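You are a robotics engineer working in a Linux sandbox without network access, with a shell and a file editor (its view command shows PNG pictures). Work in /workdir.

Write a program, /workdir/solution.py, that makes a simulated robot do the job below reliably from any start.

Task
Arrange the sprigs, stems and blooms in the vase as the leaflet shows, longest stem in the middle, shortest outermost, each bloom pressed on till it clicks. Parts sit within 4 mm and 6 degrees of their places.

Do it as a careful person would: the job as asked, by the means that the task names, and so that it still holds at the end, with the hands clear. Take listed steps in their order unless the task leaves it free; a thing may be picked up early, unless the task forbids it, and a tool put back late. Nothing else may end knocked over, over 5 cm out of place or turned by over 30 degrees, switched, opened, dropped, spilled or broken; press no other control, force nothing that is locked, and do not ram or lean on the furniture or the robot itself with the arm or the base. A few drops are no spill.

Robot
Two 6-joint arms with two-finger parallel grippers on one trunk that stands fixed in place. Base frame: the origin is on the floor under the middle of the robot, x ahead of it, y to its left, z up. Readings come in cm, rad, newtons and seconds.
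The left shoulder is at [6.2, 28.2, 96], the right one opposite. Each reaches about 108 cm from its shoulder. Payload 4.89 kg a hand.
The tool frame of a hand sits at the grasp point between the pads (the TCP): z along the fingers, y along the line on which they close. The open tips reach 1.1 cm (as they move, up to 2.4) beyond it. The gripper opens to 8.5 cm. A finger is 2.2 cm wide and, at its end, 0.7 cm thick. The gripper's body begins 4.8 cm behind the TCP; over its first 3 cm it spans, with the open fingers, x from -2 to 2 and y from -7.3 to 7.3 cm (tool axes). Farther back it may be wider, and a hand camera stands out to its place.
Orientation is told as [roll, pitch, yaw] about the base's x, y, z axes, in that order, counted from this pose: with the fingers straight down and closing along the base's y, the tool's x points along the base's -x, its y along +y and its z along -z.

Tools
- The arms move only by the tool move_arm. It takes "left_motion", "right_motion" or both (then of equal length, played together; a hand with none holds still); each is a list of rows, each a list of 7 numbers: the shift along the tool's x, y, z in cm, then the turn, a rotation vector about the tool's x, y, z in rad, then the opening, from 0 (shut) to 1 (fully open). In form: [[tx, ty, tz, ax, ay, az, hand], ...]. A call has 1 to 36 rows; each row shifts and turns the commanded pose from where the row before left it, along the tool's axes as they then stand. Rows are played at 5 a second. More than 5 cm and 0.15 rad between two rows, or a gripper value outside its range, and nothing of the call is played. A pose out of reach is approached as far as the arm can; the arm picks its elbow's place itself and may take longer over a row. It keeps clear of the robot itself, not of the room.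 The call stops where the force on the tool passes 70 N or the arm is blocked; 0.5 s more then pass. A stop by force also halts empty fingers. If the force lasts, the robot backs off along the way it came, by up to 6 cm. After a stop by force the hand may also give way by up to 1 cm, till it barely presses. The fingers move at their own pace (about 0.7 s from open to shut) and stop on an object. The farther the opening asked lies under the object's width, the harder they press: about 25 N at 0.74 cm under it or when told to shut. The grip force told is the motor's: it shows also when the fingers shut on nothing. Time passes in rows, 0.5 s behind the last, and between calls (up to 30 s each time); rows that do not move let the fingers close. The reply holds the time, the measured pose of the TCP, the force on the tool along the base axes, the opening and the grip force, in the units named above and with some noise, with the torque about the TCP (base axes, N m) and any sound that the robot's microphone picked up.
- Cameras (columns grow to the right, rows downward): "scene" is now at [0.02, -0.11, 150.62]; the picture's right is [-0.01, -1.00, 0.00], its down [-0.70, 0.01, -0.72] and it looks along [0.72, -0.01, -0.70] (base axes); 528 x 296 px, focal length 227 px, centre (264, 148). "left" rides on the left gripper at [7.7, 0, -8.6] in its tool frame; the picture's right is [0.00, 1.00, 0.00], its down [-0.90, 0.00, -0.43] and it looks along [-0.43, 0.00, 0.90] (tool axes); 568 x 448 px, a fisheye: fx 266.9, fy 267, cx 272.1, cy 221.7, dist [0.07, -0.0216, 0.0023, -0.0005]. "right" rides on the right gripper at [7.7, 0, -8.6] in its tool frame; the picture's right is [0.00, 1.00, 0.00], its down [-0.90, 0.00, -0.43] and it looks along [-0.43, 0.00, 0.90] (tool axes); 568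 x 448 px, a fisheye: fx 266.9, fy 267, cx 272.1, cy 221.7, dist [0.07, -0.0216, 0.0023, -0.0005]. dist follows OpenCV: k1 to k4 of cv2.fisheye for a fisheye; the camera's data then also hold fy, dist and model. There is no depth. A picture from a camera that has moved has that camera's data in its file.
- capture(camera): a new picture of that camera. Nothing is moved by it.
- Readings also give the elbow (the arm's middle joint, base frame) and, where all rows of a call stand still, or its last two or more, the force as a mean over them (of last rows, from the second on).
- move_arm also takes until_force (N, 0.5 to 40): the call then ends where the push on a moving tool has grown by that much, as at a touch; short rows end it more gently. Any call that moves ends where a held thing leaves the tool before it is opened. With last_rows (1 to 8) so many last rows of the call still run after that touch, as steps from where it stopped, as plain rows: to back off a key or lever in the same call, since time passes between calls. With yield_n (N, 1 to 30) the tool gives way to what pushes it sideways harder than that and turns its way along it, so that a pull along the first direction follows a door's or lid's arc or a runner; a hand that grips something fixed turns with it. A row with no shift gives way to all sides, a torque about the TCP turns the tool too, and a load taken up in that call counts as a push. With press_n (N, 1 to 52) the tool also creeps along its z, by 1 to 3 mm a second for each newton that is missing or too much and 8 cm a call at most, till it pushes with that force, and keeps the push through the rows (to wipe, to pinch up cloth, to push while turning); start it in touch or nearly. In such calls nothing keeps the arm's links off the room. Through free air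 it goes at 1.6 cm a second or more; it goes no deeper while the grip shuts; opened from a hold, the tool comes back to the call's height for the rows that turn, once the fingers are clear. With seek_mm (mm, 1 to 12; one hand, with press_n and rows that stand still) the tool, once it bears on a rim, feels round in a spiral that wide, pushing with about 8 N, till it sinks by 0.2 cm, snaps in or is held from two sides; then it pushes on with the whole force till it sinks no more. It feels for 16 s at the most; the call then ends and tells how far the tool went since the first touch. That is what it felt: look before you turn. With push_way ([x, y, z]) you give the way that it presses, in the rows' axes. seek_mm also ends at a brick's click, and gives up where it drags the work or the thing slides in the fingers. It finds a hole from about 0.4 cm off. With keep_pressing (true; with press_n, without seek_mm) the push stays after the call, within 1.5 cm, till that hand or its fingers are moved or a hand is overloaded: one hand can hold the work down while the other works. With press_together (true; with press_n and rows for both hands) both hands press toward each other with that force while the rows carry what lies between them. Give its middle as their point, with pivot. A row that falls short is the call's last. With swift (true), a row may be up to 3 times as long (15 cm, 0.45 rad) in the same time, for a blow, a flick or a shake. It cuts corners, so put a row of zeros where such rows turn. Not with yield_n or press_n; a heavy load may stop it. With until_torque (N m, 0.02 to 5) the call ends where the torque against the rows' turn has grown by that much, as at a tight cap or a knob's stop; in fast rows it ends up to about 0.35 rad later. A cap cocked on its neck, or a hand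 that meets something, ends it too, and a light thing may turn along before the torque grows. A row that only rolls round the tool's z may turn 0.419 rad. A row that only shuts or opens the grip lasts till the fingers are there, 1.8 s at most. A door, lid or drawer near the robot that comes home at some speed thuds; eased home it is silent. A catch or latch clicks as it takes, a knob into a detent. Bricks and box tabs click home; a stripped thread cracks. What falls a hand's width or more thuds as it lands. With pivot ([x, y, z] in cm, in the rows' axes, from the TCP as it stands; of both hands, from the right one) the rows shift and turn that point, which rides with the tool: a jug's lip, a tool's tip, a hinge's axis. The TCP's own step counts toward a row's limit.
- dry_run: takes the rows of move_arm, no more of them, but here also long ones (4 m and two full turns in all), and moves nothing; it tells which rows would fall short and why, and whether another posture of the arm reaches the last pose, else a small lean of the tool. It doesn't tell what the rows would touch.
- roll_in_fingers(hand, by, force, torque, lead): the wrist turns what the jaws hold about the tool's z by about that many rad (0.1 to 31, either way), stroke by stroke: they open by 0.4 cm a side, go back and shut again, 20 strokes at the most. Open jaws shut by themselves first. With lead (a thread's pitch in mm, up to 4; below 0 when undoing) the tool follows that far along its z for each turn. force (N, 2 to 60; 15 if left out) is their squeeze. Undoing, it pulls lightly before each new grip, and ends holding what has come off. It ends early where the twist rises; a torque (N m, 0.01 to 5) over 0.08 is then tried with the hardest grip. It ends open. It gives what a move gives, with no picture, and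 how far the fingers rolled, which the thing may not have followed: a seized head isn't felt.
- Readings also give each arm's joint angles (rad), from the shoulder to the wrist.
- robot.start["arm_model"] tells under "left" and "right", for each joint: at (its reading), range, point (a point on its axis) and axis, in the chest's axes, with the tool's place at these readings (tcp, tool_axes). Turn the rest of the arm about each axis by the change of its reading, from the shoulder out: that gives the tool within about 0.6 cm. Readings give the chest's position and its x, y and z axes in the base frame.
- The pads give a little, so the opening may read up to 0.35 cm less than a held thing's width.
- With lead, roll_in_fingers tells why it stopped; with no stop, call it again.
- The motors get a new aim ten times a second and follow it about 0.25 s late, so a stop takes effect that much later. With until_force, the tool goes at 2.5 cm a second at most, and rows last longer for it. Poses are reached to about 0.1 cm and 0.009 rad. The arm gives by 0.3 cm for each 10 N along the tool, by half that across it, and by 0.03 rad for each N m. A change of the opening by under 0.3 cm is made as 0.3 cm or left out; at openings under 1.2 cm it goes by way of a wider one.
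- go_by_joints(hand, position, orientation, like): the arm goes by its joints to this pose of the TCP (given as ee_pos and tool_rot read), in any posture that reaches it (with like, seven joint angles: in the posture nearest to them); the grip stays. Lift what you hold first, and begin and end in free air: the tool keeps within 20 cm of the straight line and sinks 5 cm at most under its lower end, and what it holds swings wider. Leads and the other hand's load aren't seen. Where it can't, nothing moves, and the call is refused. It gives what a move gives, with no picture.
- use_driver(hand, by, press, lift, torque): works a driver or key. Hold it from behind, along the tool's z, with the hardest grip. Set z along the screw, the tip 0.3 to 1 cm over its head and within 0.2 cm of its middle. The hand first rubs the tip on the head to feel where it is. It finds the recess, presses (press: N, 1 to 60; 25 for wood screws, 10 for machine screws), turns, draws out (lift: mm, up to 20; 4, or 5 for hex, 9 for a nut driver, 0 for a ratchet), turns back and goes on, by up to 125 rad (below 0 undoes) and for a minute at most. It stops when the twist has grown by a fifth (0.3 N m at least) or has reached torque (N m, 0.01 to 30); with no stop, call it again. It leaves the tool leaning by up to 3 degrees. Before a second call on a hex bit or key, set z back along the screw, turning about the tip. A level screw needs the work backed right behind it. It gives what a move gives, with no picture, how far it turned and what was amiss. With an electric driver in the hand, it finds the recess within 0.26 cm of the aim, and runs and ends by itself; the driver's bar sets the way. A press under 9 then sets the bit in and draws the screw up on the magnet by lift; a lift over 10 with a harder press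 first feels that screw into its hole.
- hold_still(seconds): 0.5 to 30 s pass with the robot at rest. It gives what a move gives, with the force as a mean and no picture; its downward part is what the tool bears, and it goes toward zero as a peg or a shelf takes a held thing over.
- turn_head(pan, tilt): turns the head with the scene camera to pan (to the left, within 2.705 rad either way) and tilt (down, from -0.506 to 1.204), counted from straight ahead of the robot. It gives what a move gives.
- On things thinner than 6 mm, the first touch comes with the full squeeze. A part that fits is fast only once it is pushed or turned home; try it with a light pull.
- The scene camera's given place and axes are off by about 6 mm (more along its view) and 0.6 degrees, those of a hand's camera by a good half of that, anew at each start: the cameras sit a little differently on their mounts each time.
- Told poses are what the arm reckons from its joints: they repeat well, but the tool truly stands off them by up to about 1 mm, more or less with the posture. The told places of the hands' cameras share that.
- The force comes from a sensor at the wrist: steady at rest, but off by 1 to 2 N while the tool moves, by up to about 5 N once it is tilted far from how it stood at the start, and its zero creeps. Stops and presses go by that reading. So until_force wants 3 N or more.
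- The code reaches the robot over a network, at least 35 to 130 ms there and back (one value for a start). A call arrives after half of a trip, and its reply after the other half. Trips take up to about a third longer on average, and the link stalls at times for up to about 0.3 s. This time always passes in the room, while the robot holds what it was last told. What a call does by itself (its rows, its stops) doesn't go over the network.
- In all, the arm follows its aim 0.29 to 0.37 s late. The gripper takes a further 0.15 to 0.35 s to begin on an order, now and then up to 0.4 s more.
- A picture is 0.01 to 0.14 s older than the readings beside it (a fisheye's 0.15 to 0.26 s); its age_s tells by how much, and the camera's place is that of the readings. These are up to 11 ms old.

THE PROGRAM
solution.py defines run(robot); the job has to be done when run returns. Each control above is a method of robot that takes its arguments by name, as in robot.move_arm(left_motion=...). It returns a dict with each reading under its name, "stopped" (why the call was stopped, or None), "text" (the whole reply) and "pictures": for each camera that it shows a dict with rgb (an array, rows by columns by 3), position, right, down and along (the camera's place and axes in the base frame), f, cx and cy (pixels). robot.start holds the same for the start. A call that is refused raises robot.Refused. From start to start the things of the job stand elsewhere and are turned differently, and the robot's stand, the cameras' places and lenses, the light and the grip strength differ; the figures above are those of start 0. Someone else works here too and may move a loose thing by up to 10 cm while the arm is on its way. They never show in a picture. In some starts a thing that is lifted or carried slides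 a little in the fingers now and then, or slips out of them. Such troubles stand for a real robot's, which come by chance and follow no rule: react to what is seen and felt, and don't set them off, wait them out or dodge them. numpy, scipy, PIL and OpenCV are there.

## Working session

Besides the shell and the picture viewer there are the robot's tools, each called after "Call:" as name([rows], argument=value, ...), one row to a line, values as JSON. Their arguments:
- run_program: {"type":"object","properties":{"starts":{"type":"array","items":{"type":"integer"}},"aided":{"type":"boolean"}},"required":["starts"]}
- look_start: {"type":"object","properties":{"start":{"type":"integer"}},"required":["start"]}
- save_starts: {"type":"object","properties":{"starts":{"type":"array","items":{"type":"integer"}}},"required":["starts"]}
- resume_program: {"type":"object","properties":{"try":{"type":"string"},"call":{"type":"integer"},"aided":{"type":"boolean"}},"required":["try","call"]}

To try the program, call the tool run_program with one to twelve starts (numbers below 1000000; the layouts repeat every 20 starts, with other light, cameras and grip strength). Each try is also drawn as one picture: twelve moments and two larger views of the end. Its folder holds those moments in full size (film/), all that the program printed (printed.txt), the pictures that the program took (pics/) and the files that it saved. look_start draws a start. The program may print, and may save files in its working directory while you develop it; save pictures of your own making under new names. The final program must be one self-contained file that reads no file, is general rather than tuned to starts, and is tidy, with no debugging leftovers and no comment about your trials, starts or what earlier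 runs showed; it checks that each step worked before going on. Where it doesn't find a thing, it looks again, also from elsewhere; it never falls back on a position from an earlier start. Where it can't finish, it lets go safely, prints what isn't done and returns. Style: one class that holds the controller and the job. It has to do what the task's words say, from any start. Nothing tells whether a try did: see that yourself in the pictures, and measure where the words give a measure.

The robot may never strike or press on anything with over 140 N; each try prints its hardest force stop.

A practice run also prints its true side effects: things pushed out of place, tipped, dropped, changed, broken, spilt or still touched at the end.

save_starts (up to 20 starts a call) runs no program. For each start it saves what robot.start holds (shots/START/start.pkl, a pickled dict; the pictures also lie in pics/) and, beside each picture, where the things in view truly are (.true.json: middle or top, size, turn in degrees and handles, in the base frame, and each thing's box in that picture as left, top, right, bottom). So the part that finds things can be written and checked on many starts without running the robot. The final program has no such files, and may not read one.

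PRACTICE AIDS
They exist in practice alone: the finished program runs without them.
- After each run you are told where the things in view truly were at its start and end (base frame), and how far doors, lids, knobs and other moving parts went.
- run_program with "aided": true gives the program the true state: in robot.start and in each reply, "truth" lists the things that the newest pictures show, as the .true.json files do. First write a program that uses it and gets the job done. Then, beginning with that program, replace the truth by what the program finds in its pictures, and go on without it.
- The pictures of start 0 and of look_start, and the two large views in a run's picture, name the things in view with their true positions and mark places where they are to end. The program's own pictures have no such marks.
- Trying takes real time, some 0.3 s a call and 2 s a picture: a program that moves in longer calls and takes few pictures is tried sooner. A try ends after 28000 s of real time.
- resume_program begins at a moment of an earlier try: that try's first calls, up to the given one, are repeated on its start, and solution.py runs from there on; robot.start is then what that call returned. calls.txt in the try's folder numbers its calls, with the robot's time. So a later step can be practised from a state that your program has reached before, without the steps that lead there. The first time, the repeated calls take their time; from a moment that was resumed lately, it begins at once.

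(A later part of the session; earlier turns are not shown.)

```bash
cd /workdir && cat src/50_rod* src/52_bloom* src/55_parts*
```

```text
    # ---------------------------------------------------------------- measuring stems and stalks

    def trace_rod(self, view, frame, span, reach, ends, radius=ROD_RADIUS):
        """Follows a green rod between two heights of its frame, up to `reach` from where it is expected.

        Gives rays (direction, height on the rod or None) that meet the rod's axis; `ends` lists the heights
        at which the green stops, each with the way it goes on from there.
        """
        cell = 0.04
        foot, axis, eye = frame[:3, 3], frame[:3, 2], view.frame[:3, 3]
        if np.linalg.norm(np.cross(axis, unit(foot - eye))) < 0.35:
            return []
        side = unit(np.cross(axis, foot - eye))
        step = min(0.25, np.ptp(span) / 8)
        heights = np.arange(*span, step)
        heights = heights[self.open_to(view, foot + heights[:, None] * axis)]
        if len(heights) < 4:
            return []

        def strip(at, line, across):
            middles = foot + at[:, None] * axis + np.polyval(line, at)[:, None] * side
            return self.sample(view, view.green, middles[:, None] + across[:, None] * side)

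        def profiles(line, across):
            return np.mean([strip(heights + nudge, line, across) for nudge in (-step / 3, 0, step / 3)], axis=0)

        width = int(2 * radius / cell) | 1
        across = np.arange(-int(reach / cell) - width, int(reach / cell) + width + 1) * cell
        band = ndimage.uniform_filter1d(profiles([0, 0], across), width, axis=1)
        ridge = band - 0.5 * (np.roll(band, width, 1) + np.roll(band, -width, 1))
        ridge = np.clip(np.minimum(ridge, band), -10, 25)
        share = (heights - heights[0]) / np.ptp(heights)
        columns = np.arange(width, len(across) - width)
        cells = np.rint(columns[:, None, None] * (1 - share) + columns[:, None] * share).astype(int)
        scores = ridge[np.arange(len(heights)), cells].mean(-1)
        scores -= 0.8 * np.abs(across[columns, None] - across[columns]) / max(np.ptp(heights) / 4, 1)
        best = np.unravel_index(scores.argmax(), scores.shape)
        line = np.polyfit(heights[[0, -1]], across[columns[list(best)]], 1)

        half = int((radius + 0.3) / cell)
        rows = profiles(line, np.arange(-half, half + 1) * cell)
        core = rows[:, half - 3:half + 4].mean(1)
        rises = [core - flank[:, :3].mean(1) for flank in (rows, rows[:, ::-1])]
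        reaches = [np.clip(1 - (core[:, None] - flank[:, :half]) / np.maximum(rise, 1e-3)[:, None], 0, 1).sum(1) * cell
                   for flank, rise in zip((rows, rows[:, ::-1]), rises)]
        clean = (np.minimum(*rises) > np.maximum(5, 0.45 * core)) & (np.abs(sum(reaches) - 2 * radius) < 0.16)
        if clean.sum() < max(4, 0.3 * len(heights)):
            return []
        used, off = heights[clean], (reaches[1] - reaches[0])[clean] / 2
        line = line + least_squares(lambda x: np.polyval(x, used) - off, [0, 0], loss="cauchy", f_scale=0.02).x

        def ray(height):
            return unit(foot + height * axis + np.polyval(line, height) * side - eye)

        found = [(ray(used[0]), None), (ray(used[-1]), None)]
        level = np.median(core[clean])
        for height, onward in ends:
            at = height + onward * np.arange(-2 * reach, 2 * reach, cell)
            rows = strip(at, line, np.arange(-half, half + 1) * cell)
            green = rows[:, half - 3:half + 4].mean(1) - np.minimum(rows[:, :3].mean(1), rows[:, -3:].mean(1)).clip(0)
            cut = np.cumsum((np.minimum(green, level) - 0.45 * level)[::-1])[::-1].argmax()
            sharp = 6 <= cut < len(at) - 6 and green[cut - 6:cut - 3].mean() < 0.3 * level < green[cut + 3:cut + 6].mean()
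            if sharp and self.open_to(view, foot + (at[cut] + np.array([[-0.15], [0.15]])) * axis).all():
                slant = abs(unit(foot + height * axis - eye) @ axis)
                found.append((ray(at[cut] + onward * 0.7 * radius * slant / np.sqrt(1 - slant ** 2)), height))
        return found

    @staticmethod
    def nudged(frame, x, pivot=0.0):
        """A part's frame, shifted by x[:3] and tipped by x[3:5] about a height on its axis."""
        tip = turn([x[3], x[4], 0])
        return frame @ pose(tip, np.asarray(x[:3]) + pivot * (UP - tip[:, 2]))

    @staticmethod
    def ray_misses(frame, traces):
        """By how much rays miss a part's axis, or their heights on it."""
        foot, axis = frame[:3, 3], frame[:3, 2]
        misses = []
        for eye, ray, height in traces:
            if height is None:
                misses.append((foot - eye) @ unit(np.cross(axis, ray)))
            else:
                misses.append(0.4 * (foot + height * axis - eye) @ unit(axis - (axis @ ray) * ray))
        return np.array(misses)

    @staticmethod
    def crosswise(traces):
        """Whether the traces of several views show a rod from different sides."""
        normals = [unit(np.cross(trace[0][1], trace[1][1])) for trace in traces if trace]
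        return any(np.linalg.norm(np.cross(a, b)) > 0.3 for a in normals for b in normals)

    def pad_trace(self, hand):
        """A trace like a camera's, which tells that a held rod lies midway between the pads."""
        frame = self.frame_held(hand)
        eye = frame[:3, 3] + 20 * np.cross(self.tool(hand)[:3, 1], frame[:3, 2])
        return [(eye, unit(carry(frame, height * UP) - eye), None) for height in (0, STALK)]

    def align_rod(self, views, frame, span, ends, needed=None, holder=None):
        """A rod's frame as the views show it, or None if they don't agree on one or miss the end that is needed."""
        for width in (1.2, 0.5):
            traces = [[(view.frame[:3, 3], *ray) for ray in self.trace_rod(view, frame, span, width, ends)]
                      for view in views if np.linalg.norm(view.frame[:3, 3] - frame[:3, 3]) < 50]
            if holder and not self.crosswise(traces):
                traces.append(self.pad_trace(holder))
            if not self.crosswise(traces):
                return None
            traces = sum(traces, [])
            fit = least_squares(lambda x: np.r_[self.ray_misses(self.nudged(frame, x), traces), 0.01 * x],
                                np.zeros(5), loss="soft_l1", f_scale=0.05)
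            frame = self.nudged(frame, fit.x)
        agreed = np.abs(fit.fun[:-5]) < 0.2
        seen = needed is None or any(height == needed for (_, _, height), good in zip(traces, agreed) if good)
        return frame if seen and agreed.mean() > 0.85 else None

    def measure_rod(self, views, frame, name, holder=None):
        """The frame of a sprig or stem that is near a given one, or None."""
        top = STALK if name == "sprig" else LENGTHS[name] - PIN
        return self.align_rod(views, frame, (0.3, top - 0.2), [(0.0, 1)] + [(top, -1)] * (name != "sprig"), None, holder)

    # ---------------------------------------------------------------- measuring blooms

    @staticmethod
    def cup_points(frame, normals):
        """The points of a bloom's cup that lie farthest along the normals."""
        axis = frame[:3, 2]
        outward = unit(normals - np.outer(normals @ axis, axis))
        points = frame[:3, 3] + CUP[:, :1, None] * axis + CUP[:, 1:, None] * outward
        return points[(points * normals).sum(-1).argmax(0), np.arange(len(normals))]

    def cup_planes(self, view, colour, middle):
        """The normals of planes through the eye that touch the patches of a colour near a point."""
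        eye = view.frame[:3, 3]
        sight = line_frame(eye, unit(middle - eye))[:3, :3]
        rays = self.rays(view, np.argwhere(np.abs(self.silhouette(view, colour) + 0.5) < 0.3)[:, ::-1]) @ sight
        rays = rays[rays[:, 2] > np.cos(3.7 / np.linalg.norm(middle - eye))]
        if len(rays) < 20 or np.linalg.norm(middle - eye) > 50:
            return np.zeros((0, 3))
        around = turn(np.outer(np.arange(24) * np.pi / 12, UP))[:, :2, 0]
        reach = (rays[:, :2] / rays[:, 2:] @ around.T).max(0) + 0.5 / view.lens["f"]
        return unit(np.c_[around, -reach]) @ sight.T

    def fit_bloom(self, views, planes, frame, traces=()):
        """The frame in which a bloom touches the planes and its neck meets the traces, and the cup's misses."""
        planes = [normals[self.open_to(view, self.cup_points(frame, normals))] for view, normals in zip(views, planes)]
        if sum(len(normals) > 3 for normals in planes) < 2:
            return None, None
        eyes = np.repeat([view.frame[:3, 3] for view in views], list(map(len, planes)), axis=0)
        normals = np.vstack(planes)

        def misses(x):
            bloom = self.nudged(frame, x, CUP_MIDDLE)
            cup = ((self.cup_points(bloom, normals) - eyes) * normals).sum(1) + x[5]
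            return np.r_[cup, 5 * self.ray_misses(bloom, traces), x * [0.02, 0.02, 0.02, 0.1, 0.1, 1]]

        fit = least_squares(misses, np.zeros(6), loss="soft_l1", f_scale=0.08, xtol=1e-3, ftol=1e-3)
        return self.nudged(frame, fit.x, CUP_MIDDLE), np.abs(fit.fun[:len(normals)])

    def measure_bloom(self, views, colour, frame, any_way=False, neck_needed=False):
        """The frame of a bloom near a given one, or None. With `any_way` its axis is not known beforehand."""
        middle = carry(frame, CUP_MIDDLE * UP)
        planes = [self.cup_planes(view, colour, middle) for view in views]
        tilt, heading = combinations((1.0, 2.1), np.arange(6) * np.pi / 3)
        axes = np.vstack([np.c_[np.sin(tilt) * np.cos(heading), np.sin(tilt) * np.sin(heading), np.cos(tilt)], UP, -UP])
        best = np.inf, None
        for axis in axes if any_way else [frame[:3, 2]]:
            bloom, misses = self.fit_bloom(views, planes, line_frame(middle - CUP_MIDDLE * axis, axis))
            if bloom is not None:
                neck = carry(bloom, 0.4 * UP)[None]
                gaps = [np.fmin(self.beyond(view, "green", neck)[0], 0.3) for view in views if self.open_to(view, neck)[0]
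                        and angle(unit(view.frame[:3, 3] - neck[0]), bloom[:3, 2]) > 1.15]
                cost = np.minimum(misses, 0.4).mean() + 0.3 * sum(gaps) / len(views)
                best = min(best, (cost, bloom), key=lambda option: option[0])
        frame, necks = best[1], []
        for reach in (0.7, 0.3):
            if frame is None:
                return None
            necks = [[(view.frame[:3, 3], *ray) for ray in self.trace_rod(view, frame, (0.1, 0.8), reach, [(0.0, 1)], NECK_RADIUS)]
                     for view in views if np.linalg.norm(view.frame[:3, 3] - middle) < 25]
            frame, misses = self.fit_bloom(views, planes, frame, sum(necks, []))
        log('   bloom', round(best[0], 3), [len(n) for n in necks], None if frame is None else (round(np.median(misses), 3), len(misses), self.ray_misses(frame, sum(necks, []))))
        if frame is None or np.median(misses) > 0.2 or (neck_needed and not self.crosswise(necks)):
            return None
        return frame

    # ---------------------------------------------------------------- finding loose parts

    @staticmethod
    def silhouette(view, colour):
        """How many pixels each pixel lies outside the patches of a colour; inside them, below zero."""
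        if colour not in view.outside:
            mask = view.labels == list(COLOURS).index(colour)
            if colour != "green":
                patches, _ = ndimage.label(ndimage.binary_fill_holes(view.labels > 0))
                shares = np.bincount(patches.ravel(), mask.ravel()) / np.bincount(patches.ravel())
                mask = ndimage.binary_fill_holes(ndimage.binary_opening(mask, iterations=1))
                mask = (mask & (shares[patches] > 0.12)) | (shares[patches] > 0.6)
            view.outside[colour] = np.where(mask, 0.5 - cv2.distanceTransform(np.uint8(mask), cv2.DIST_L2, 5),
                                            cv2.distanceTransform(np.uint8(~mask), cv2.DIST_L2, 5).clip(max=999) - 0.5)
        return view.outside[colour]

    def beyond(self, view, colour, points):
        """How far points lie outside a colour's patches in a view, in cm; NaN where the view can't tell."""
        at = self.pixels(view, points)
        far = np.linalg.norm(points - view.frame[:3, 3], axis=-1)
        gaps = ndimage.map_coordinates(self.silhouette(view, colour), at.T[::-1], order=1) * far / view.lens["f"]
        behind = (ndimage.map_coordinates(view.labels, at.T[::-1], order=0) >= 0) & (gaps > 0.1)
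        return np.where(self.in_picture(view.lens, at) & (far < 50) & ~behind, gaps, np.nan)

    def hull(self, views, colour, points, slack):
        """Those points that nearly all views show in a colour, and how deep in its patches they lie."""
        gaps = np.array([self.beyond(view, colour, points) for view in views])
        likely = ((gaps < slack).sum(0) >= 2) & (self.from_box(np.insert(points, 3, 0.5, -1), *self.leaflet) > 0)
        points, gaps = points[likely], gaps[:, likely]
        for view, row in zip(views, gaps):
            row[~self.open_to(view, points)] = np.nan
        hits, misses = gaps < slack, gaps >= slack
        eyes = np.array([view.frame[:3, 3] for view in views])
        spread = 1 - np.linalg.norm((unit(eyes[:, None] - points) * hits[..., None]).sum(0), axis=1) / hits.sum(0).clip(1)
        keep = (hits.sum(0) >= 3) & (3 * misses.sum(0) <= hits.sum(0)) & (spread > 0.02)
        return points[keep], -np.where(hits, gaps, 0).sum(0)[keep] / (hits | misses).sum(0)[keep]

    def coarse_grid(self):
        spans = (*WORKPLACE.T, (self.table + 0.45, self.table + TALLEST))
        return np.transpose(combinations(*[np.arange(*span, 0.9) for span in spans]))

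    def spot_bloom(self, views, colour):
        """The frame of a loose bloom, or None."""
        points, depth = self.hull(views, colour, self.coarse_grid(), 0.0)
        if not len(points) or depth.max() < 0.7:
            return None
        near = np.linalg.norm(points - points[depth.argmax()], axis=1) < 2
        middle = np.average(points[near], 0, depth[near] ** 2)
        return self.measure_bloom(views, colour, line_frame(middle - CUP_MIDDLE * UP, UP), any_way=True)

    def spot_rods(self, views):
        """The loose sprigs and stems, each as its name and frame. A stem's ends are not yet told apart."""
        points, _ = self.hull(views, "green", self.coarse_grid(), 0.8)
        points = (points[:, None] + np.transpose(combinations(*[(-0.3, 0, 0.3)] * 3))).reshape(-1, 3)
        points = points[self.between(np.insert(points, 3, 0.5, -1)[:, None], self.standing_balls()) > 0]
        points, depth = self.hull(views, "green", points, 0.05)
        marks, rods, taken = np.arange(-18, 18, 0.3), [], np.zeros((1, 3))
        while len(points) > 25:
            merit = np.minimum(depth, 0.25) + 0.1
            a, b = points[self.random.choice(len(points), (2, 40000), p=merit / merit.sum())]
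            apart = np.flatnonzero(np.abs(np.linalg.norm(a - b, axis=1) - 5.5) < 2.5)[:2500]
            if not len(apart):
                break
            lines = a[apart, None] + marks[:, None] * unit(b - a)[apart, None]
            off, nearest = cKDTree(points).query(lines, distance_upper_bound=0.45)
            runs = self.middle_runs(off < 0.45, 5)
            best = (runs * np.r_[merit, 0][nearest] * np.maximum(0.9 - off, 0)).sum(1).argmax()
            line = lines[best, runs[best]]
            if len(line) < 18:
                break
            rod = self.fit_rod(views, line)
            rest = distances(points, line).min(1) > 0.8
            if rod:
                heights = np.arange(0, LENGTHS[rod[0]] - PIN, 0.3)
                axis = carry(rod[1], np.outer(heights, UP))
                if np.median(distances(axis, taken).min(1)) > 1:
                    rods.append(rod)
                    taken = np.vstack([taken, axis])
                    rest &= (distances(points, axis) > np.where((heights > 7.5) & (rod[0] == "sprig"), 2.4, 1.2)).all(1)
            log('rod', line[0], line[-1], len(line) * .3, rod and rod[0], len(rods))
            points, depth = points[rest], depth[rest]
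        return rods

    @staticmethod
    def middle_runs(rows, bridge):
        """Of each row of truth values, the run through its middle, with short breaks bridged."""
        runs, _ = ndimage.label(ndimage.binary_closing(rows, np.ones((1, bridge))), [[0, 0, 0], [1, 1, 1], [0, 0, 0]])
        return (runs > 0) & (runs == runs[:, rows.shape[1] // 2, None])

    def fit_rod(self, views, line):
        """The name and the frame of the sprig or stem that lies about a line of points, or None."""
        rough, half = line_frame(line.mean(0), unit(line[-1] - line[0])), np.linalg.norm(line[-1] - line[0]) / 2
        frame = self.align_rod(views, rough, (-half, half), [])
        frame = rough if frame is None else frame
        marks = np.arange(-15, 15, 0.1)
        points, depth = self.hull(views, "green", carry(frame, np.outer(marks, UP)), 0.0)
        girth = np.zeros(len(marks))
        girth[np.rint(((points - frame[:3, 3]) @ frame[:3, 2] - marks[0]) / 0.1).astype(int)] = depth + 1e-3
        run = self.middle_runs(girth[None] > 0, 25)[0]
        marks, girth = marks[run], girth[run]
        if len(marks) < 60:
            return None
        log('   ', frame is rough, marks[[0, -1]], girth[::5])
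        if np.sort(girth)[-10] < 0.33:
            name = min(("short", "medium", "long"), key=lambda name: abs(LENGTHS[name] - PIN - np.ptp(marks)))
            green = LENGTHS[name] - PIN
            fits = frame is not rough and abs(np.ptp(marks) - green) < 0.9
            return (name, frame @ pose(position=(marks.mean() - green / 2) * UP)) if fits else None
        steep = abs(frame[2, 2]) > 0.9
        way = np.sign(frame[2, 2] if steep else girth @ (marks - marks.mean()))
        foot, axis = carry(frame, marks[0 if way > 0 else -1] * UP), way * frame[:3, 2]
        if steep:
            foot = foot + axis * (self.table + BOARD_TOP - foot[2]) / axis[2]
        return "sprig", line_frame(foot, axis)
```

```bash
cd /workdir && cat src/60_track* src/70_plan*
```

```text
    # ---------------------------------------------------------------- keeping track of the parts

    def loose(self):
        """The parts that are neither placed nor held."""
        return [part for part in self.parts if not part.placed and part.in_hand is None]

    def agreement(self, views, part, frame, lean=0.0):
        """The share of a part's points that the views show in its colour; NaN if too few are in sight."""
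        fits = []
        for view in views:
            if part.kind == "bloom":
                middle = carry(frame, CUP_MIDDLE * UP)
                sight = line_frame(middle, unit(middle - view.frame[:3, 3]))[:3, :3]
                normals = turn(np.outer(np.arange(12) * np.pi / 6, UP))[:, :, 0] @ sight.T
                points = middle + 0.8 * (self.cup_points(frame, normals) - middle)
            else:
                points = carry(frame, np.outer(np.arange(0.4, part.length - (1.8 if part.kind == "sprig" else 1.2), 0.5), UP))
            gaps = self.beyond(view, part.name if part.kind == "bloom" else "green", points)
            usable = self.open_to(view, points) & np.isfinite(gaps) & (np.linalg.norm(points - view.frame[:3, 3], axis=1) < 38)
            fits += list((gaps < 0.12 + lean * (points[:, 2] - self.table - 4.5))[usable])
        return np.mean(fits) if len(fits) >= 5 else np.nan

    def pin_first(self, views, frame, name):
        """A stem's frame, turned round if its pale pin is at the other end; None if the views don't tell."""
        green = LENGTHS[name] - PIN
        frames = frame, line_frame(carry(frame, green * UP), -frame[:3, 2])
        marks = []
        for option in frames:
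            axis, ridges = option[:3, 2], []
            middles = carry(option, np.outer(green + np.linspace(0.35, 0.75, 5), UP))
            for view in views:
                sight = middles[2] - view.frame[:3, 3]
                if np.linalg.norm(sight) < 40 and abs(unit(sight) @ axis) < 0.7 and self.open_to(view, middles).all():
                    across = np.outer([-0.55, -0.4, -0.06, 0.06, 0.4, 0.55], unit(np.cross(axis, sight)))
                    left, core, right = self.sample(view, view.rgb, middles[:, None] + across).reshape(5, 3, 2, 3).mean((0, 2))
                    steps = np.array([core - left, core - right]) @ np.array([[0.05, 0.05, 0.05], [0.5, 0.5, -1]]).T
                    ridges.append(np.maximum(steps.min(0), -steps.max(0)).clip(0).sum())
            marks.append(np.mean(ridges) if len(ridges) >= 2 else np.nan)
        log('   pin', name, np.array(marks))
        return frames[np.argmax(marks)] if np.max(marks) > 1.8 * np.min(marks) + 0.7 else None

    def measure_held(self, views, hand):
        """The frame of a held part as the views show it, or None."""
        part = self.held[hand]
        if part.kind == "bloom":
            return self.measure_bloom(views, part.name, self.frame_held(hand))
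        return self.measure_rod(views, self.frame_held(hand), part.name, hand)

    def forget_moved(self, views, parts):
        """Forgets the places of those parts that the views show not to be there. Tells whether there were any."""
        moved = [part for part in parts if part.frame is not None and self.agreement(views, part, part.frame) < 0.7]
        for part in moved:
            log('   moved', part.name, part.frame[:3, 3], self.agreement(views, part, part.frame))
            part.last_seen, part.frame = carry(part.frame, part.length / 2 * UP), None
        return bool(moved)

    def identify(self, views):
        """Finds missing parts in the views. Gives the places of things that the views leave in doubt."""
        missing = [part for part in self.loose() if part.frame is None]
        found = [(part.name, self.spot_bloom(views, part.name)) for part in missing if part.kind == "bloom"]
        if any(part.kind != "bloom" for part in missing):
            found += self.spot_rods(views)
        doubtful = []
        for name, rough in found:
            part = next((part for part in missing if part.name == name and part.frame is None), None)
            if part is None or rough is None:
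                continue
            frame = rough if part.kind == "bloom" else self.measure_rod(views, rough, name)
            if frame is not None and part.kind == "stem":
                frame = self.pin_first(views, frame, name)
            log('   found', name, rough[:3, 3], rough[:3, 2], None if frame is None else (frame[:3, 3], frame[:3, 2], self.agreement(views, part, frame)))
            if frame is None or not self.agreement(views, part, frame) > 0.8:
                doubtful.append(carry(rough, 3 * UP))
            elif part.kind == "bloom" and frame[2, 2] > 0.97:
                part.frame = line_frame(carry(frame, CUP_MIDDLE * UP) - CUP_MIDDLE * UP, UP)
            else:
                part.frame = frame
        return doubtful

    def look_over(self, spot, half, count=3):
        """Views from above of a square of the table, taken by the hand on that side."""
        corners = half * np.array([[-1, -1, 0], [-1, 1, 0], [1, -1, 0], [1, 1, 0], [0, 0, 0]]) + [*spot[:2], self.table + 1]
        points = np.vstack([corners, corners + 0.6 * half * UP])
        hands = HANDS if spot[1] > 4 else HANDS[::-1]
        for hand in hands:
            if not self.held[hand] and self.park(OTHER[hand]):
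                views = self.look(hand, points, count, (45, 60, 80), (16 + half, 20 + half), without=self.parts, apart=0.7)
                if len(views) > count / 2:
                    return views
        return []

    def search(self, spots, views=()):
        """Looks at the spots, then over the whole table, till the places of all loose parts are known."""
        views, doubtful, tried = list(views), [], np.zeros((1, 3))
        middles = [self.vase[:3, 3]] + [board[0][0][:3, 3] for board in self.boards.values()]
        further = middles + [middle + by for middle in middles for by in (16 * AHEAD, 0.5 * (middle - middles[0]))
                             if np.any(by)]
        spots = list(spots)
        self.unexplored = max(self.unexplored, LYING)
        for _ in range(14):
            doubtful = [spot for spot in doubtful if (distances(spot[None], tried) < 3).sum() < 2]
            if spots or not doubtful:
                if not spots + further:
                    break
                new = self.look_over((spots or further).pop(0), 12)
            else:
                tried = np.vstack([tried, doubtful[0]])
                new = self.look_over(doubtful[0], 5)
            if new:
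                self.forget_moved(new, self.loose())
                views = views[-18:] + new
            if views and not spots:
                self.spot_boards(views)
                doubtful = self.identify(views)
                if all(part.frame is not None for part in self.loose()):
                    break
        self.unexplored = 0.0

    def explore(self):
        """Finds the vase, the boards, the leaflet and the parts. Tells whether the job can begin."""
        for hand in HANDS:
            self.set_gap(hand, IDLE_GAP)
        views = self.find_vase() or self.find_vase()
        if not views:
            return False
        leaflet_found = False
        for ahead, aside in ((5, 28), (14, 22), (-4, 36)):
            for side in (-1, 1):
                views += self.look_over(self.vase[:3, 3] + [ahead, side * aside, 0], 12, 2)
            boards_found = self.spot_boards(views)
            leaflet_found = leaflet_found or self.spot_leaflet(views)
            if boards_found and leaflet_found:
                break
        if boards_found:
            self.search([self.boards[name][0][0][:3, 3] for name in ("stems", "blooms")], views)
        return boards_found

    # ---------------------------------------------------------------- planning grips

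    @staticmethod
    def width(part):
        return 4.82 if part.kind == "bloom" else 2.6 if part.by_leaves else 2 * ROD_RADIUS

    def grips(self, part):
        """Ways to hold a part, as its poses in the tool's frame, and how awkward each is."""
        slants = np.radians(np.arange(-120, 121, 15))
        if part.kind == "bloom":
            height, slant, depth = combinations([2.7], np.radians(np.arange(-165, 181, 15)), (0.6, 1.1))
            cost = np.where(np.abs(slant) < 1.7, 0.8 * np.abs(slant) + 0.3 * (1.1 - depth), np.inf)
        elif part.by_leaves:
            height, slant, depth = combinations((8.6, 9.1, 9.6), slants, (1.2, 1.7, 2.1, 2.5))
            cost = np.abs(np.cos(slant)) + 0.5 * depth + 0.5 * np.abs(height - 9.1)
        elif part.kind == "sprig":
            height, slant, depth = combinations((1.3, 2.2, 3.2, 4.0, 4.6, 5.2), slants, (1.2, 1.8, 2.15))
            cost = 0.8 * (depth - 1.2) ** 2
        else:
            middle = part.length / 2
            height, slant, depth = combinations((middle - 2, middle + 2, part.length - 2.6, part.length - 1.8), slants, (1.3, 1.8, 2.15))
            cost = 0.5 * np.abs(slant) + 1.5 * (depth - 1.3) ** 2
        axes = turn(np.outer(slant, LEFT)) * [-1, 1, -1]
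        grips = pose(axes, depth[:, None] * UP - height[:, None] * axes[:, :, 2])
        balls = np.array([self.part_balls(part, grip) for grip in grips])
        free = self.between(balls, self.hand_balls(self.width(part) + JAW_PLAY * part.by_leaves)) > -0.12
        return grips[free], cost[free]

    @staticmethod
    def around(frame, grips, count=24):
        """The tool's poses on a part, for each grip and each turn about the part's axis."""
        turns = pose(turn(np.outer(np.arange(count) * 2 * np.pi / count, UP)))
        return frame @ turns @ np.linalg.inv(grips)[:, None]

    def stage_costs(self, hand, part, stages):
        """What it costs to pass through stages (tool poses, finger gap, least clearance, clearance wished)."""
        shape = stages[0][0].shape[:-2]
        joints = [self.inverse(hand, tools) for tools, *_ in stages]
        steady = np.abs(np.array(joints) - joints[0]).max((0, 2)) < 1.0
        cost = np.where(steady, self.strain(joints[0]), np.inf)
        for (_, gap, least, wished), angles in zip(stages, joints):
            live = np.isfinite(cost)
            if live.any():
                balls = self.arm_balls(hand, angles[live], gap, load=False)
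                room = self.from_things(balls, [part])
                far = np.minimum(self.from_things(balls[:, :14], [part]), self.from_things(balls[:, -14:], [part]))
                tight = 2 * np.maximum(wished - room, 0) + 8 * np.maximum(0.12 - room, 0)
                stretch = np.maximum(0.55 - angles[live, 2], 0)
                cost[live] += np.where((room > least) & (far > 0.8), tight + stretch, np.inf)
        return cost.reshape(shape)

    @staticmethod
    def backed(tools, by):
        return shifted(tools, -by * tools[..., :3, 2])

    def pick_costs(self, hand, part, grips):
        tools = self.around(part.frame, grips, 48)
        closed, opened = self.width(part), self.width(part) + JAW_PLAY
        return tools, self.stage_costs(hand, part, [
            (tools, closed, -0.05, 0.3), (tools, opened, -0.05, 0.5), (self.backed(tools, 2.5), opened, 0.1, 0.6),
            (self.backed(tools, APPROACH), opened, 0.6, 1.0), (shifted(tools, 2 * UP), closed, 0.0, 0.3),
            (shifted(tools, LIFT * UP), closed, 0.3, 0.5)])

    def put_costs(self, hand, part, grips, mouth, count=24):
        """The tool's poses that bring a part to its mouth, and their costs."""
        tools = self.around(mouth, grips, count)
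        closed, opened = self.width(part), self.width(part) + JAW_PLAY / 2
        stages = [(shifted(tools, rise * UP), closed, 0.15, 0.7) for rise in np.linspace(-STROKES[part.kind], HOVER, 4)]
        stages += [(self.backed(stages[0][0], back), opened, 0.1, 0.7) for back in (0, 2.5, APPROACH)]
        return tools, self.stage_costs(hand, part, stages)

    def meetings(self, part, giving, takings):
        """The taker's poses in the giver's frame for each of its grips, and how far the hands keep apart."""
        relative = self.around(giving, takings, 12)
        closed, opened = self.hand_balls(self.width(part)), self.hand_balls(self.width(part) + JAW_PLAY)
        flat = relative.reshape(-1, 4, 4)
        room = np.full(len(flat), np.inf)
        for taker, back, giver in ((opened, 0, opened), (opened, 2.5, closed), (opened, APPROACH, closed),
                                   (closed, 0, opened - [0, 0, 2.5, 0]), (closed, 0, opened - [0, 0, APPROACH, 0])):
            live = room > 0.3
            places = carry(self.backed(flat[live], back), taker[:, :3])
            balls = np.concatenate([places, np.broadcast_to(taker[:, 3:], places.shape[:2] + (1,))], -1)
            room[live] = np.minimum(room[live], self.between(balls, giver))
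        return relative, room.reshape(relative.shape[:2])

    def takings(self, part, giving, grips, put_costs):
        """The best poses, in the giver's frame, for a hand that takes a part over to put it, and their costs."""
        best = np.argsort(put_costs)[:min(np.isfinite(put_costs).sum(), 60)]
        relative, room = self.meetings(part, giving, grips[best])
        costs = np.where(room > 0.3, put_costs[best, None] + 2 * np.maximum(1 - room, 0), np.inf).ravel()
        best = np.argsort(costs)[:min(np.isfinite(costs).sum(), 40)]
        return relative.reshape(-1, 4, 4)[best], costs[best]

    def meeting_place(self, giver, part, relative, costs):
        """A posture for the giver, low over the table, in which the other hand reaches one of the relative poses."""
        count = 9000
        places = self.random.uniform([62, -20, self.table + 12], [92, 32, self.table + 32], (count, 3))
        tools = pose(Rotation.random(count, random_state=self.random).as_matrix(), places)
        middles = carry(tools @ part.in_hand, part.length / 2 * UP)
        giving = self.inverse(giver, tools)
        usable = np.isfinite(giving[:, 0] + self.inverse(giver, self.backed(tools, APPROACH))[:, 0]) & (self.over_table(middles) > 2)
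        tools, giving, middles = tools[usable], giving[usable], middles[usable]
        takers = tools[:, None] @ relative
        taking, waiting = (self.inverse(OTHER[giver], poses).reshape(len(tools), -1, 6)
                           for poses in (takers, self.backed(takers, APPROACH)))
        over_vase = self.from_box(np.c_[middles[:, :2], 0 * middles[:, :2] + [self.table + 1, 0]], *self.boxes()[-1]) < 7
        place_costs = self.strain(giving) + 0.2 * np.abs(giving - self.joints(giver)).max(1)
        total = costs + self.strain(taking) + (place_costs + 0.03 * (middles[:, 2] - self.table) + 0.7 * over_vase)[:, None]
        total[~(np.abs(taking - waiting).max(-1) < 1)] = np.inf
        for index in np.argsort(total, axis=None)[:min(np.isfinite(total).sum(), 1500)]:
            row, column = np.unravel_index(index, total.shape)
            arms = [self.arm_balls(giver, giving[row]), self.arm_balls(OTHER[giver], waiting[row, column], FULL_GAP / 3)]
            if (min(self.from_things(arm)[0] for arm in arms) > 2 * MARGIN
                    and min(self.between(arm[:, :14], other)[0] for arm, other in (arms, arms[::-1])) > 2 * MARGIN):
                return giving[row]
        return None

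    def plan_pick(self, part):
        """The cheapest way to a part's place: its cost, and the hand and the tool's pose that pick the part."""
        grips, awkward = self.grips(part)
        part.grips = grips
        part.put_costs = {hand: awkward + (0 if part.by_leaves else self.put_costs(hand, part, grips, self.mouth_of(part))[1].min(1))
                          for hand in HANDS}
        picks = []
        for hand in HANDS:
            tools, costs = self.pick_costs(hand, part, grips)
            costs += self.random.uniform(0, 0.05, costs.shape)
            picks += [(row.min(), hand, index, tools[index, row.argmin()]) for index, row in enumerate(costs)]
        best = min(((cost + part.put_costs[hand][index], hand, tool) for cost, hand, index, tool in picks), key=lambda way: way[0])
        for cost, hand, index, tool in sorted(picks, key=lambda pick: pick[0])[:30]:
            onward = part.put_costs[OTHER[hand]]
            if cost + HAND_OVER_COST + onward.min() < best[0] - 0.1:
                cost += HAND_OVER_COST + self.takings(part, grips[index], grips, onward)[1].min(initial=np.inf)
                best = min(best, (cost, hand, tool), key=lambda way: way[0])
        return best
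```

```bash
cd /workdir && cat src/80_job* src/99_run*; cat dev/t2.py dev/dbg.py dev/lg.sh dev/lean.py
```

```text
    # ---------------------------------------------------------------- picking and handing over

    def fingers_on(self, hand, part):
        """Whether a hand's shut fingers stand as far apart as a part is wide."""
        return (3.9 if part.kind == "bloom" else 0.17) < self.gap(hand) < self.width(part) + 0.45 + part.by_leaves

    def holds(self, hand):
        """Whether a hand still has its part. One that has slipped out is noted as lost."""
        part = self.held[hand]
        if part and not self.fingers_on(hand, part):
            log('   LOST', part.name, self.gap(hand))
            self.release(hand)
        return self.held[hand] is not None

    def frame_held(self, hand):
        return self.tool(hand) @ self.held[hand].in_hand

    def close_on(self, hand, part, tool):
        """Moves the open hand forward to a pose and shuts it. Tells whether it has the part."""
        self.slide(hand, tool, 1.0, until_force=7)
        if np.linalg.norm((self.tool(hand) - tool)[:3, 3]) < 0.6:
            self.set_gap(hand, 0)
            if self.fingers_on(hand, part):
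                return True
            self.set_gap(hand, self.width(part) + JAW_PLAY)
        self.withdraw(hand)
        return False

    def take_hold(self, hand, part, frame):
        """Takes note of a part that the fingers have shut on and so brought into their middle."""
        in_hand, flat = np.linalg.inv(self.tool(hand)) @ frame, np.array([1.0, 0.0, 1.0])
        if part.kind == "bloom":
            part.in_hand = shifted(in_hand, -carry(in_hand, CUP_MIDDLE * UP)[1] * LEFT)
        else:
            part.in_hand = line_frame(in_hand[:3, 3] * flat, unit(in_hand[:3, 2] * flat))
        self.held[hand] = part

    def withdraw(self, hand):
        self.slide(hand, self.backed(self.tool(hand), APPROACH), 1.2)

    def release(self, hand):
        """Opens a hand a little. Its part's place is unknown afterwards."""
        part = self.held[hand]
        self.set_gap(hand, self.width(part) + JAW_PLAY / 2)
        part.last_seen = carry(self.frame_held(hand), part.length / 2 * UP)
        self.held[hand] = part.in_hand = None

    def pick(self, part):
        """Picks up a part, or a like one that lies better. Gives the hand that has it, or None."""
        alike = [other for other in self.loose() if other.name == part.name and other.frame is not None]
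        alike.sort(key=lambda other: -carry(other.frame, other.length * UP)[2])
        for other in alike:
            part.frame, other.frame = other.frame, part.frame
            cost, hand, tool = self.plan_pick(part)
            log('PLAN', part.name, part.frame[:3, 3], part.frame[:3, 2], cost, hand, tool[:3, 3], tool[:3, 2])
            if np.isfinite(cost):
                break
            part.frame, other.frame = other.frame, part.frame
        else:
            return None
        self.set_gap(hand, self.width(part) + JAW_PLAY)
        if not self.bring(hand, self.inverse(hand, self.backed(tool, APPROACH))[0]) or self.forget_moved([self.take(hand)], [part]):
            return None
        frame, part.frame = part.frame, None
        part.last_seen = carry(frame, part.length / 2 * UP)
        if not self.close_on(hand, part, tool):
            return None
        self.take_hold(hand, part, frame)
        self.slide(hand, shifted(self.tool(hand), LIFT * UP), 1.2)
        return hand

    def sight_points(self, part, frame):
        """The points of a held part that a camera has to see to measure it."""
        top = {"sprig": STALK, "stem": 6.0, "bloom": 1.0}[part.kind]
        return carry(frame, np.outer(np.linspace(0, top, 5), UP))

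    def hand_over(self, giver):
        """Passes a part to the other hand, in a grip with which that hand can put it."""
        part, taker = self.held[giver], OTHER[giver]
        relative, costs = self.takings(part, part.in_hand, part.grips, part.put_costs[taker])
        place = self.meeting_place(giver, part, relative, costs) if len(costs) else None
        if place is None or not self.bring(giver, place):
            return False
        frame = self.frame_held(giver)
        points = carry(frame, np.outer(np.linspace(0, STALK if part.kind == "sprig" else part.length, 8), UP))
        views = self.look(taker, points, 2, (-10, 15, 40, 65), (15, 21), axis=frame[:3, 2])
        frame = self.measure_held(views, giver)
        log('   hand-over', self.frame_held(giver)[:3, 2:].T.ravel(), None if frame is None else frame[:3, 2:].T.ravel())
        if frame is not None:
            part.in_hand = np.linalg.inv(self.tool(giver)) @ frame
            relative, costs = self.takings(part, part.in_hand, part.grips, part.put_costs[taker])
        if not self.holds(giver) or not len(costs):
            return False
        opened, tools = self.width(part) + JAW_PLAY, self.tool(giver) @ relative
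        costs = costs + self.stage_costs(taker, part, [(self.backed(tools, back), opened, 1, 2) for back in (0, APPROACH)])
        live = np.isfinite(costs)
        arms = self.arm_balls(taker, self.inverse(taker, tools[live])), self.arm_balls(giver, self.joints(giver))
        costs[live] += np.where(np.minimum(self.between(arms[0][:, :14], arms[1]), self.between(arms[0], arms[1][:, :14])) > MARGIN, 0, np.inf)
        tool = tools[costs.argmin()]
        self.set_gap(taker, opened)
        if not (np.isfinite(costs.min()) and self.travel({taker: self.inverse(taker, self.backed(tool, APPROACH))[0]})
                and self.close_on(taker, part, tool)):
            return False
        self.take_hold(taker, part, self.frame_held(giver))
        self.held[giver] = None
        self.set_gap(giver, opened)
        self.withdraw(giver)
        self.set_gap(giver, IDLE_GAP)
        return True

    def lay_down(self, hand):
        """Lays a held part on a free spot of the table."""
        part, options = self.held[hand], []
        for _ in range(400):
            heading = turn(self.random.uniform(0, 2 * np.pi) * UP) @ AHEAD
            axis = unit(heading + {"sprig": 0.2, "stem": 0.0, "bloom": self.random.choice([0.8, 99])}[part.kind] * UP)
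            frame = line_frame(np.r_[self.random.uniform([62, -35], [100, 45]), self.table + 0.7], axis)
            shadow = self.part_balls(part, frame) * [1, 1, 0, 1] + [0, 0, self.table + BOARD_TOP, 0]
            room = min(self.between(shadow[None], self.standing_balls())[0], self.over_table(shadow).min(),
                       *(self.from_box(shadow, *box).min() for box in self.boxes()))
            if room > 1.5:
                tools = self.around(frame, part.in_hand[None])[0]
                costs = self.stage_costs(hand, part, [(shifted(tools, rise * UP), self.width(part) + JAW_PLAY, 0.1, 0.4)
                                                      for rise in (0, LIFT)])
                options.append((costs.min() - 0.5 * min(room, 5) + 0.05 * shadow[:, 0].max(), tools[costs.argmin()]))
        for cost, tool in sorted(options, key=lambda option: option[0])[:5]:
            if np.isfinite(cost) and self.holds(hand) and self.bring(hand, self.inverse(hand, shifted(tool, LIFT * UP))[0]):
                self.slide(hand, shifted(tool, -UP), 0.5, until_force=4)
                break
        if self.held[hand]:
            self.release(hand)
            self.withdraw(hand)

    def move_aside(self, sprig):
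        """Takes a sprig by its leaves and lays it where the fingers can get at its stalk."""
        sprig.by_leaves = True
        hand = self.pick(sprig)
        if hand:
            self.lay_down(hand)
        sprig.by_leaves = False

    # ---------------------------------------------------------------- putting

    def hover(self, hand, avoided):
        """Brings a held part over its place, with the tool turned away from the avoided poses if it can."""
        part = self.held[hand]
        tools, costs = (array[0] for array in self.put_costs(hand, part, part.in_hand[None], self.mouth_of(part), 48))
        joints = self.inverse(hand, shifted(tools, HOVER * UP))
        costs += 0.1 * np.nan_to_num(np.abs(joints - self.joints(hand)).max(1))
        for tool in avoided:
            costs += 3 * (Rotation.from_matrix(tools[:, :3, :3] @ tool[:3, :3].T).magnitude() < 0.7)
        log('HOVER', hand, costs.min())
        return bool(np.isfinite(costs.min())) and self.bring(hand, joints[costs.argmin()])

    def aim(self, hand):
        """Measures a hovering part and its place in the same views. Gives the frame of the mouth, or None."""
        part = self.held[hand]
        mouth, views = self.mouth_of(part), []
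        if part.kind == "bloom":
            stem, elevations = self.stem_of(part), (-8, 5, 18)
            points = carry(mouth, np.outer([-3, -2, -1], UP))
        else:
            stem, elevations = None, (20, 32, 45)
            points = carry(mouth, 0.6 * np.array([AHEAD, -AHEAD, LEFT, -LEFT]))
        points = np.vstack([points, self.sight_points(part, self.frame_held(hand))])
        for count in (2, 2):
            views += self.look(OTHER[hand], points, count, elevations, (12, 16, 21), axis=UP, without=[stem], apart=1.1, beside=views)
            if not self.holds(hand) or len(views) < 2:
                return None
            if stem:
                frame = self.measure_bloom(views, part.name, self.frame_held(hand), neck_needed=True)
                pin = self.align_rod(views, stem.frame, (stem.length - 6.5, stem.length - PIN - 0.2), [(stem.length - PIN, -1)], stem.length - PIN)
                mouth = None if pin is None else pin @ pose(position=stem.length * UP)
            else:
                frame = self.align_rod(views, self.frame_held(hand), (0.3, 6.0), [(0.0, 1)], 0.0, hand)
                mouth = self.mouth_of(part) if self.refine_vase(views, part.hole) else None
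            log('AIM', len(views), 'expected', self.frame_held(hand)[:3, 2:].T.ravel(), 'seen', None if frame is None else frame[:3, 2:].T.ravel(),
                'mouth', self.mouth_of(part)[:3, 3], None if mouth is None else mouth[:3, 2:].T.ravel())
            if frame is not None and mouth is not None:
                part.in_hand = np.linalg.inv(self.tool(hand)) @ frame
                if stem:
                    stem.frame = pin
                return self.mouth_of(part) if not stem else mouth
        if mouth is None:
            self.slide(hand, shifted(self.tool(hand), 2 * LIFT * UP))
            self.follow_vase(self.look_over(self.vase[:3, 3], 12))
        return None

    def lined_up(self, hand, frame):
        """The tool's pose that gives the held part a frame's foot and axis with the least turn."""
        now = self.frame_held(hand)
        return pose(swing(now[:3, 2], frame[:3, 2]) @ now[:3, :3], frame[:3, 3]) @ np.linalg.inv(self.held[hand].in_hand)

    def enter(self, hand, mouth):
        """Lowers a part into its hole or onto its pin, feeling round if it meets the rim. Tells whether it is in."""
        part, axis = self.held[hand], mouth[:3, 2]
        tool = self.lined_up(hand, mouth)
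        if angle(self.frame_held(hand)[:3, 2], axis) > 0.25 or not np.isfinite(
                self.put_costs(hand, part, part.in_hand[None], tool @ part.in_hand, 1)[1].min()):
            return False
        self.park(OTHER[hand])
        if not self.holds(hand) or not self.slide(hand, shifted(tool, HOVER * axis), 0.7):
            return False
        spacing, step, deepest = (0.13, 0.08, 1.15) if part.kind == "bloom" else (0.22, 0.15, 0.8)
        offsets = np.vstack([np.zeros(3), turn(np.outer([0, 3, 1, 4, 2, 5], np.pi / 3 * UP))[:, :, 0]]) * spacing
        for offset in offsets:
            if not self.settle(hand, shifted(tool, offset + 0.35 * axis)):
                break
            free = self.slide(hand, shifted(self.tool(hand), -(self.height_over(hand, mouth) + deepest) * axis), step, until_force=TOUCH_FORCE)
            depth = -self.height_over(hand, mouth)
            log('   ENTER', offset, free, round(depth, 2))
            if not self.holds(hand):
                return False
            if part.kind == "bloom" and not free and depth > 0.33:
                return True
            if part.kind != "bloom" and depth > 0.5:
                self.slide(hand, shifted(self.tool(hand), (depth - STROKES[part.kind]) * axis), 0.3, until_force=6)
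                if self.height_over(hand, mouth) < -1.6:
                    return True
            self.slide(hand, shifted(self.tool(hand), (0.35 - self.height_over(hand, mouth)) * axis), 0.4)
            if depth > 0.5:
                break
        self.slide(hand, shifted(self.tool(hand), HOVER * axis), 0.7)
        return False

    def height_over(self, hand, mouth):
        return (self.frame_held(hand) - mouth)[:3, 3] @ mouth[:3, 2]

    def press(self, hand):
        """Sets the stem upright under the held bloom and presses the bloom on."""
        stem = self.stem_of(self.held[hand]).frame
        upright = pose(swing(stem[:3, 2], UP) @ stem[:3, :3], stem[:3, 3])
        self.slide(hand, upright @ np.linalg.inv(stem) @ self.tool(hand), 0.2, rest=1)
        self.slide(hand, shifted(self.tool(hand), -1.6 * UP), 0.1, until_force=PRESS_FORCE)

    def push_home(self, hand, part):
        """Pushes a bloom that sits on its pin home with the shut fingers."""
        views = self.look(hand, self.sight_points(part, part.frame) + CUP_MIDDLE * UP, 2, (30, 50), (16, 21), without=[part])
        frame = self.measure_bloom(views, part.name, part.frame)
        if frame is None:
            return
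        top = pose(position=carry(frame, CUP_MIDDLE * UP) + (part.length - CUP_MIDDLE + self.tip_reach(0)) * UP)
        tools = self.around(top, pose(np.diag([-1.0, 1, -1]))[None])[0]
        costs = self.stage_costs(hand, part, [(shifted(tools, rise * UP), 0.0, 0.1, 1.0) for rise in (-1, 3)])
        tool = tools[costs.argmin()]
        self.set_gap(hand, 0)
        if np.isfinite(costs.min()) and self.bring(hand, self.inverse(hand, shifted(tool, 3 * UP))[0]):
            self.slide(hand, shifted(tool, 0.6 * UP), 0.5, until_force=5)
            self.slide(hand, shifted(self.tool(hand), -3.4 * UP), 0.1, until_force=PUSH_FORCE)
            self.withdraw(hand)
        self.set_gap(hand, IDLE_GAP)

    def finish(self, hand):
        """Presses a bloom home, lets go of the part, and checks that it stays in its place."""
        part, self.clicked = self.held[hand], False
        if part.kind == "bloom":
            self.press(hand)
        self.release(hand)
        self.withdraw(hand)
        part.placed, part.frame = True, self.place_of(part)
        share = self.agreement([self.take(hand)], part, part.frame, LEAN)
        self.set_gap(hand, IDLE_GAP)
        log('   FINISH', part.name, self.clicked, share)
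        if not share > 0.8:
            self.inspect([part])
        for _ in range(2):
            if part.placed and part.kind == "bloom" and not self.clicked:
                self.push_home(hand, part)
        part.clicked = self.clicked

    def deliver(self, hand):
        """Brings a held part to its place, by way of the other hand if need be."""
        avoided = []
        for _ in range(9):
            if not self.holds(hand):
                return
            if not self.hover(hand, avoided):
                if self.holds(hand) and self.hand_over(hand):
                    hand, avoided = OTHER[hand], []
            elif (mouth := self.aim(hand)) is None:
                avoided.append(self.tool(hand))
            elif self.enter(hand, mouth):
                return self.finish(hand)
        if self.holds(hand):
            self.lay_down(hand)

    # ---------------------------------------------------------------- the job

    def inspect(self, parts):
        """Looks at placed parts from several sides, and takes those that aren't there for lost."""
        points = np.array([carry(part.frame, (part.length - 2.5) * UP) for part in parts])
        views = []
        for hand in HANDS:
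            self.park(OTHER[hand])
            views += self.look(hand, points, 2, (20, 35, 50), (20, 27), axis=UP, without=self.parts, beside=views)
        for part in parts:
            share = self.agreement(views, part, self.place_of(part), LEAN)
            log('   INSPECT', part.name, share)
            if share < 0.6:
                part.placed, part.last_seen, part.frame = False, part.frame[:3, 3], None

    def do_step(self, part):
        """Tries several times to bring a part to its place. Tells whether it is there."""
        for attempt in range(8):
            if part.placed:
                break
            lost = [other for other in self.loose() if other.frame is None and other.last_seen is not None]
            if lost or part.frame is None:
                self.search([other.last_seen for other in lost[:2]])
                for other in lost:
                    other.last_seen = None
            hand = self.pick(part)
            if hand:
                self.deliver(hand)
            elif part.kind == "sprig" and (part.frame is not None or attempt % 3 == 2):
                self.move_aside(part)
            for hand in HANDS:
                self.set_gap(hand, IDLE_GAP)
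        return part.placed

    def run(self):
        if self.explore():
            for _ in range(2):
                finished = all(self.do_step(part) for part in self.parts)
                if any(part.placed for part in self.parts):
                    self.inspect([part for part in self.parts if part.placed])
                if not finished or all(part.placed for part in self.parts):
                    break
        for hand in HANDS:
            self.park(hand)
        undone = [f"{part.name} {part.kind} " + ("didn't click" if part.placed else "isn't in its place")
                  for part in self.parts if not part.placed or (part.kind == "bloom" and not part.clicked)]
        print("Not done: " + "; ".join(undone) if undone else "All parts are in their places.")


def run(robot):
    FlowerArranger(robot).run()

def run(robot):
    t0 = _tm.time(); c0 = _tm.process_time()
    tap = Tap(robot); job = tap.job = FlowerArranger(tap)
    step = job.do_step
    def do_step(part):
        if not part.placed:
            log('STEP', part.name, part.hole, 'call', tap.n, 'cpu', round(_tm.process_time() - c0))
            save(job, f'job{tap.n:03d}.pkl')
        return step(part)
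    job.do_step = do_step
    job.run()
    print('real', round(_tm.time() - t0), 'cpu', round(_tm.process_time() - c0), 'sim', job.state['time'], 'calls', tap.n)

# ======================= development wrapper
import pickle as _pk, time as _tm
np.set_printoptions(precision=2, suppress=True, linewidth=200)
def log(*a): print(*a, file=open('log.txt', 'a'))
class Tap:
    def __init__(s, robot):
        s.r = robot; s.start = robot.start; s.Refused = robot.Refused; s.n = 0; s.last = robot.start; s.job = None
    def __getattr__(s, name):
        def call(**kw):
            r = getattr(s.r, name)(**kw); s.n += 1
            if name == 'capture':
                p = r['pictures'][kw['camera']]
                _pk.dump(dict(picture=p, hand=kw['camera'], state={k: v for k, v in s.last.items() if k not in ('pictures', 'text')}, truth=r.get('truth'),
                              fix=s.job and s.job.lens_fix, vase=s.job and s.job.vase), open(f'c{s.n:03d}.pkl', 'wb'))
                log(s.n, 'capture', kw['camera'])
            elif 'time' in r:
                s.last = r
                extra = [l for l in r['text'].split('\n') if not l.startswith(('left_', 'right_', 'chest', 'head', 'time', 'left j', 'right j', 'stopped'))]
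                hs = [h for h in HANDS if h + '_motion' in kw] or HANDS
                log(s.n, name[:4], 't', r['time'], {k: (len(v) if 'motion' in k else v) for k, v in kw.items()},
                    *[f"| {h[0]} {np.round(r[h + '_ee_pos'], 2).tolist()} {np.round(r[h + '_tool_rot'], 3).tolist()} F{r[h + '_wrist_force']} gap {r[h + '_finger_gap']} {r[h + '_grip_force']}" for h in hs], r['stopped'] or '', extra or '')
            return r
        return call
def said(job):
    return [l for l in job.state['text'].split('\n') if not l.startswith(('left_', 'right_', 'chest', 'head', 'time', 'left j', 'right j'))]
def tr(job, key, zmin=0):
    return [(t['name'], t['centre'], t['yaw'], t['tilt']) for t in (job.state.get('truth') or []) if key in t['name'] and t['centre'][2] > zmin]
def rpy(r, p=(0, 0, 0)):
    return pose(Rotation.from_euler('xyz', np.radians(r)).as_matrix() * [-1, 1, -1], np.array(p, float))
def save(job, name):
    _pk.dump({k: v for k, v in job.__dict__.items() if k not in ('robot', 'state', 'do_step')}, open(name, 'wb'))
#!/bin/bash
# lg.sh rundir fromcall tocall : compact log
awk -v a=$2 -v b=$3 '/^[0-9]+ (move|capture|hold)/{n=$1} n>=a && n<=b' runs/$1/log.txt | grep -vE "^rod|^    (True|False)|^ +[0-9.]+ +[0-9.]+ |edges|^ [0-9]\.[0-9 ]" | sed "s/array//g; s/np.float64//g; s/_motion//g; s/'//g; s/  */ /g; s/the force on the tool changed by as much as was asked.*nearly/FORCE/; s/stopped in row \([0-9]*\) ([a-z]* hand): the force on the tool changed.*\(heard: [a-z]*\)/STOP\1 \2/; s/stopped in row \([0-9]*\) ([a-z]* hand): the force on the tool changed.*/STOP\1/" | cut -c1-${4:-190}
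# lean.py rundir : placed parts' offsets from nominal over time (aided runs)
import sys,glob,pickle,numpy as np
np.set_printoptions(precision=2,suppress=True,linewidth=200)
H=np.array([[x,1.8] for x in(-8,-4,0,4,8)]+[[x,-2.2] for x in(-6,0,6)])
for d in sys.argv[1:]:
    vase=None; last={}; print(d)
    for f in sorted(glob.glob(d+'/c[0-9]*.pkl'),key=lambda f:int(f.split('/c')[-1][:-4])):
        T=pickle.load(open(f,'rb'))['truth'] or []
        for t in T:
            if 'vase' in t['name']: vase=t
        if vase is None: continue
        a=np.radians(vase['yaw']); R=np.array([[np.cos(a),-np.sin(a)],[np.sin(a),np.cos(a)]])
        for t in T:
            if 'vase' in t['name'] or 'board' in t['name'] or t['centre'][2]<81.5: continue
            p=(np.array(t['centre'][:2])-vase['centre'][:2])@R; h=np.linalg.norm(H-p,axis=1).argmin(); off=p-H[h]
            if np.linalg.norm(off)>1.5 or t['tilt']>10: continue
            k=(h,t['name'][:10]); v=(f.split('/c')[-1][:-4],np.round(off,2).tolist(),t['centre'][2],t['tilt'])
            L=last.setdefault(k,[])
            if not L or np.linalg.norm(np.subtract(L[-1][1],v[1]))>.12 or abs(L[-1][2]-v[2])>.15 or abs(L[-1][3]-v[3])>.5: L.append(v)
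    for k in sorted(last): print(k[0],k[1],*[f"| {a} {b} z{c} t{e}" for a,b,c,e in last[k][-4:]])
```

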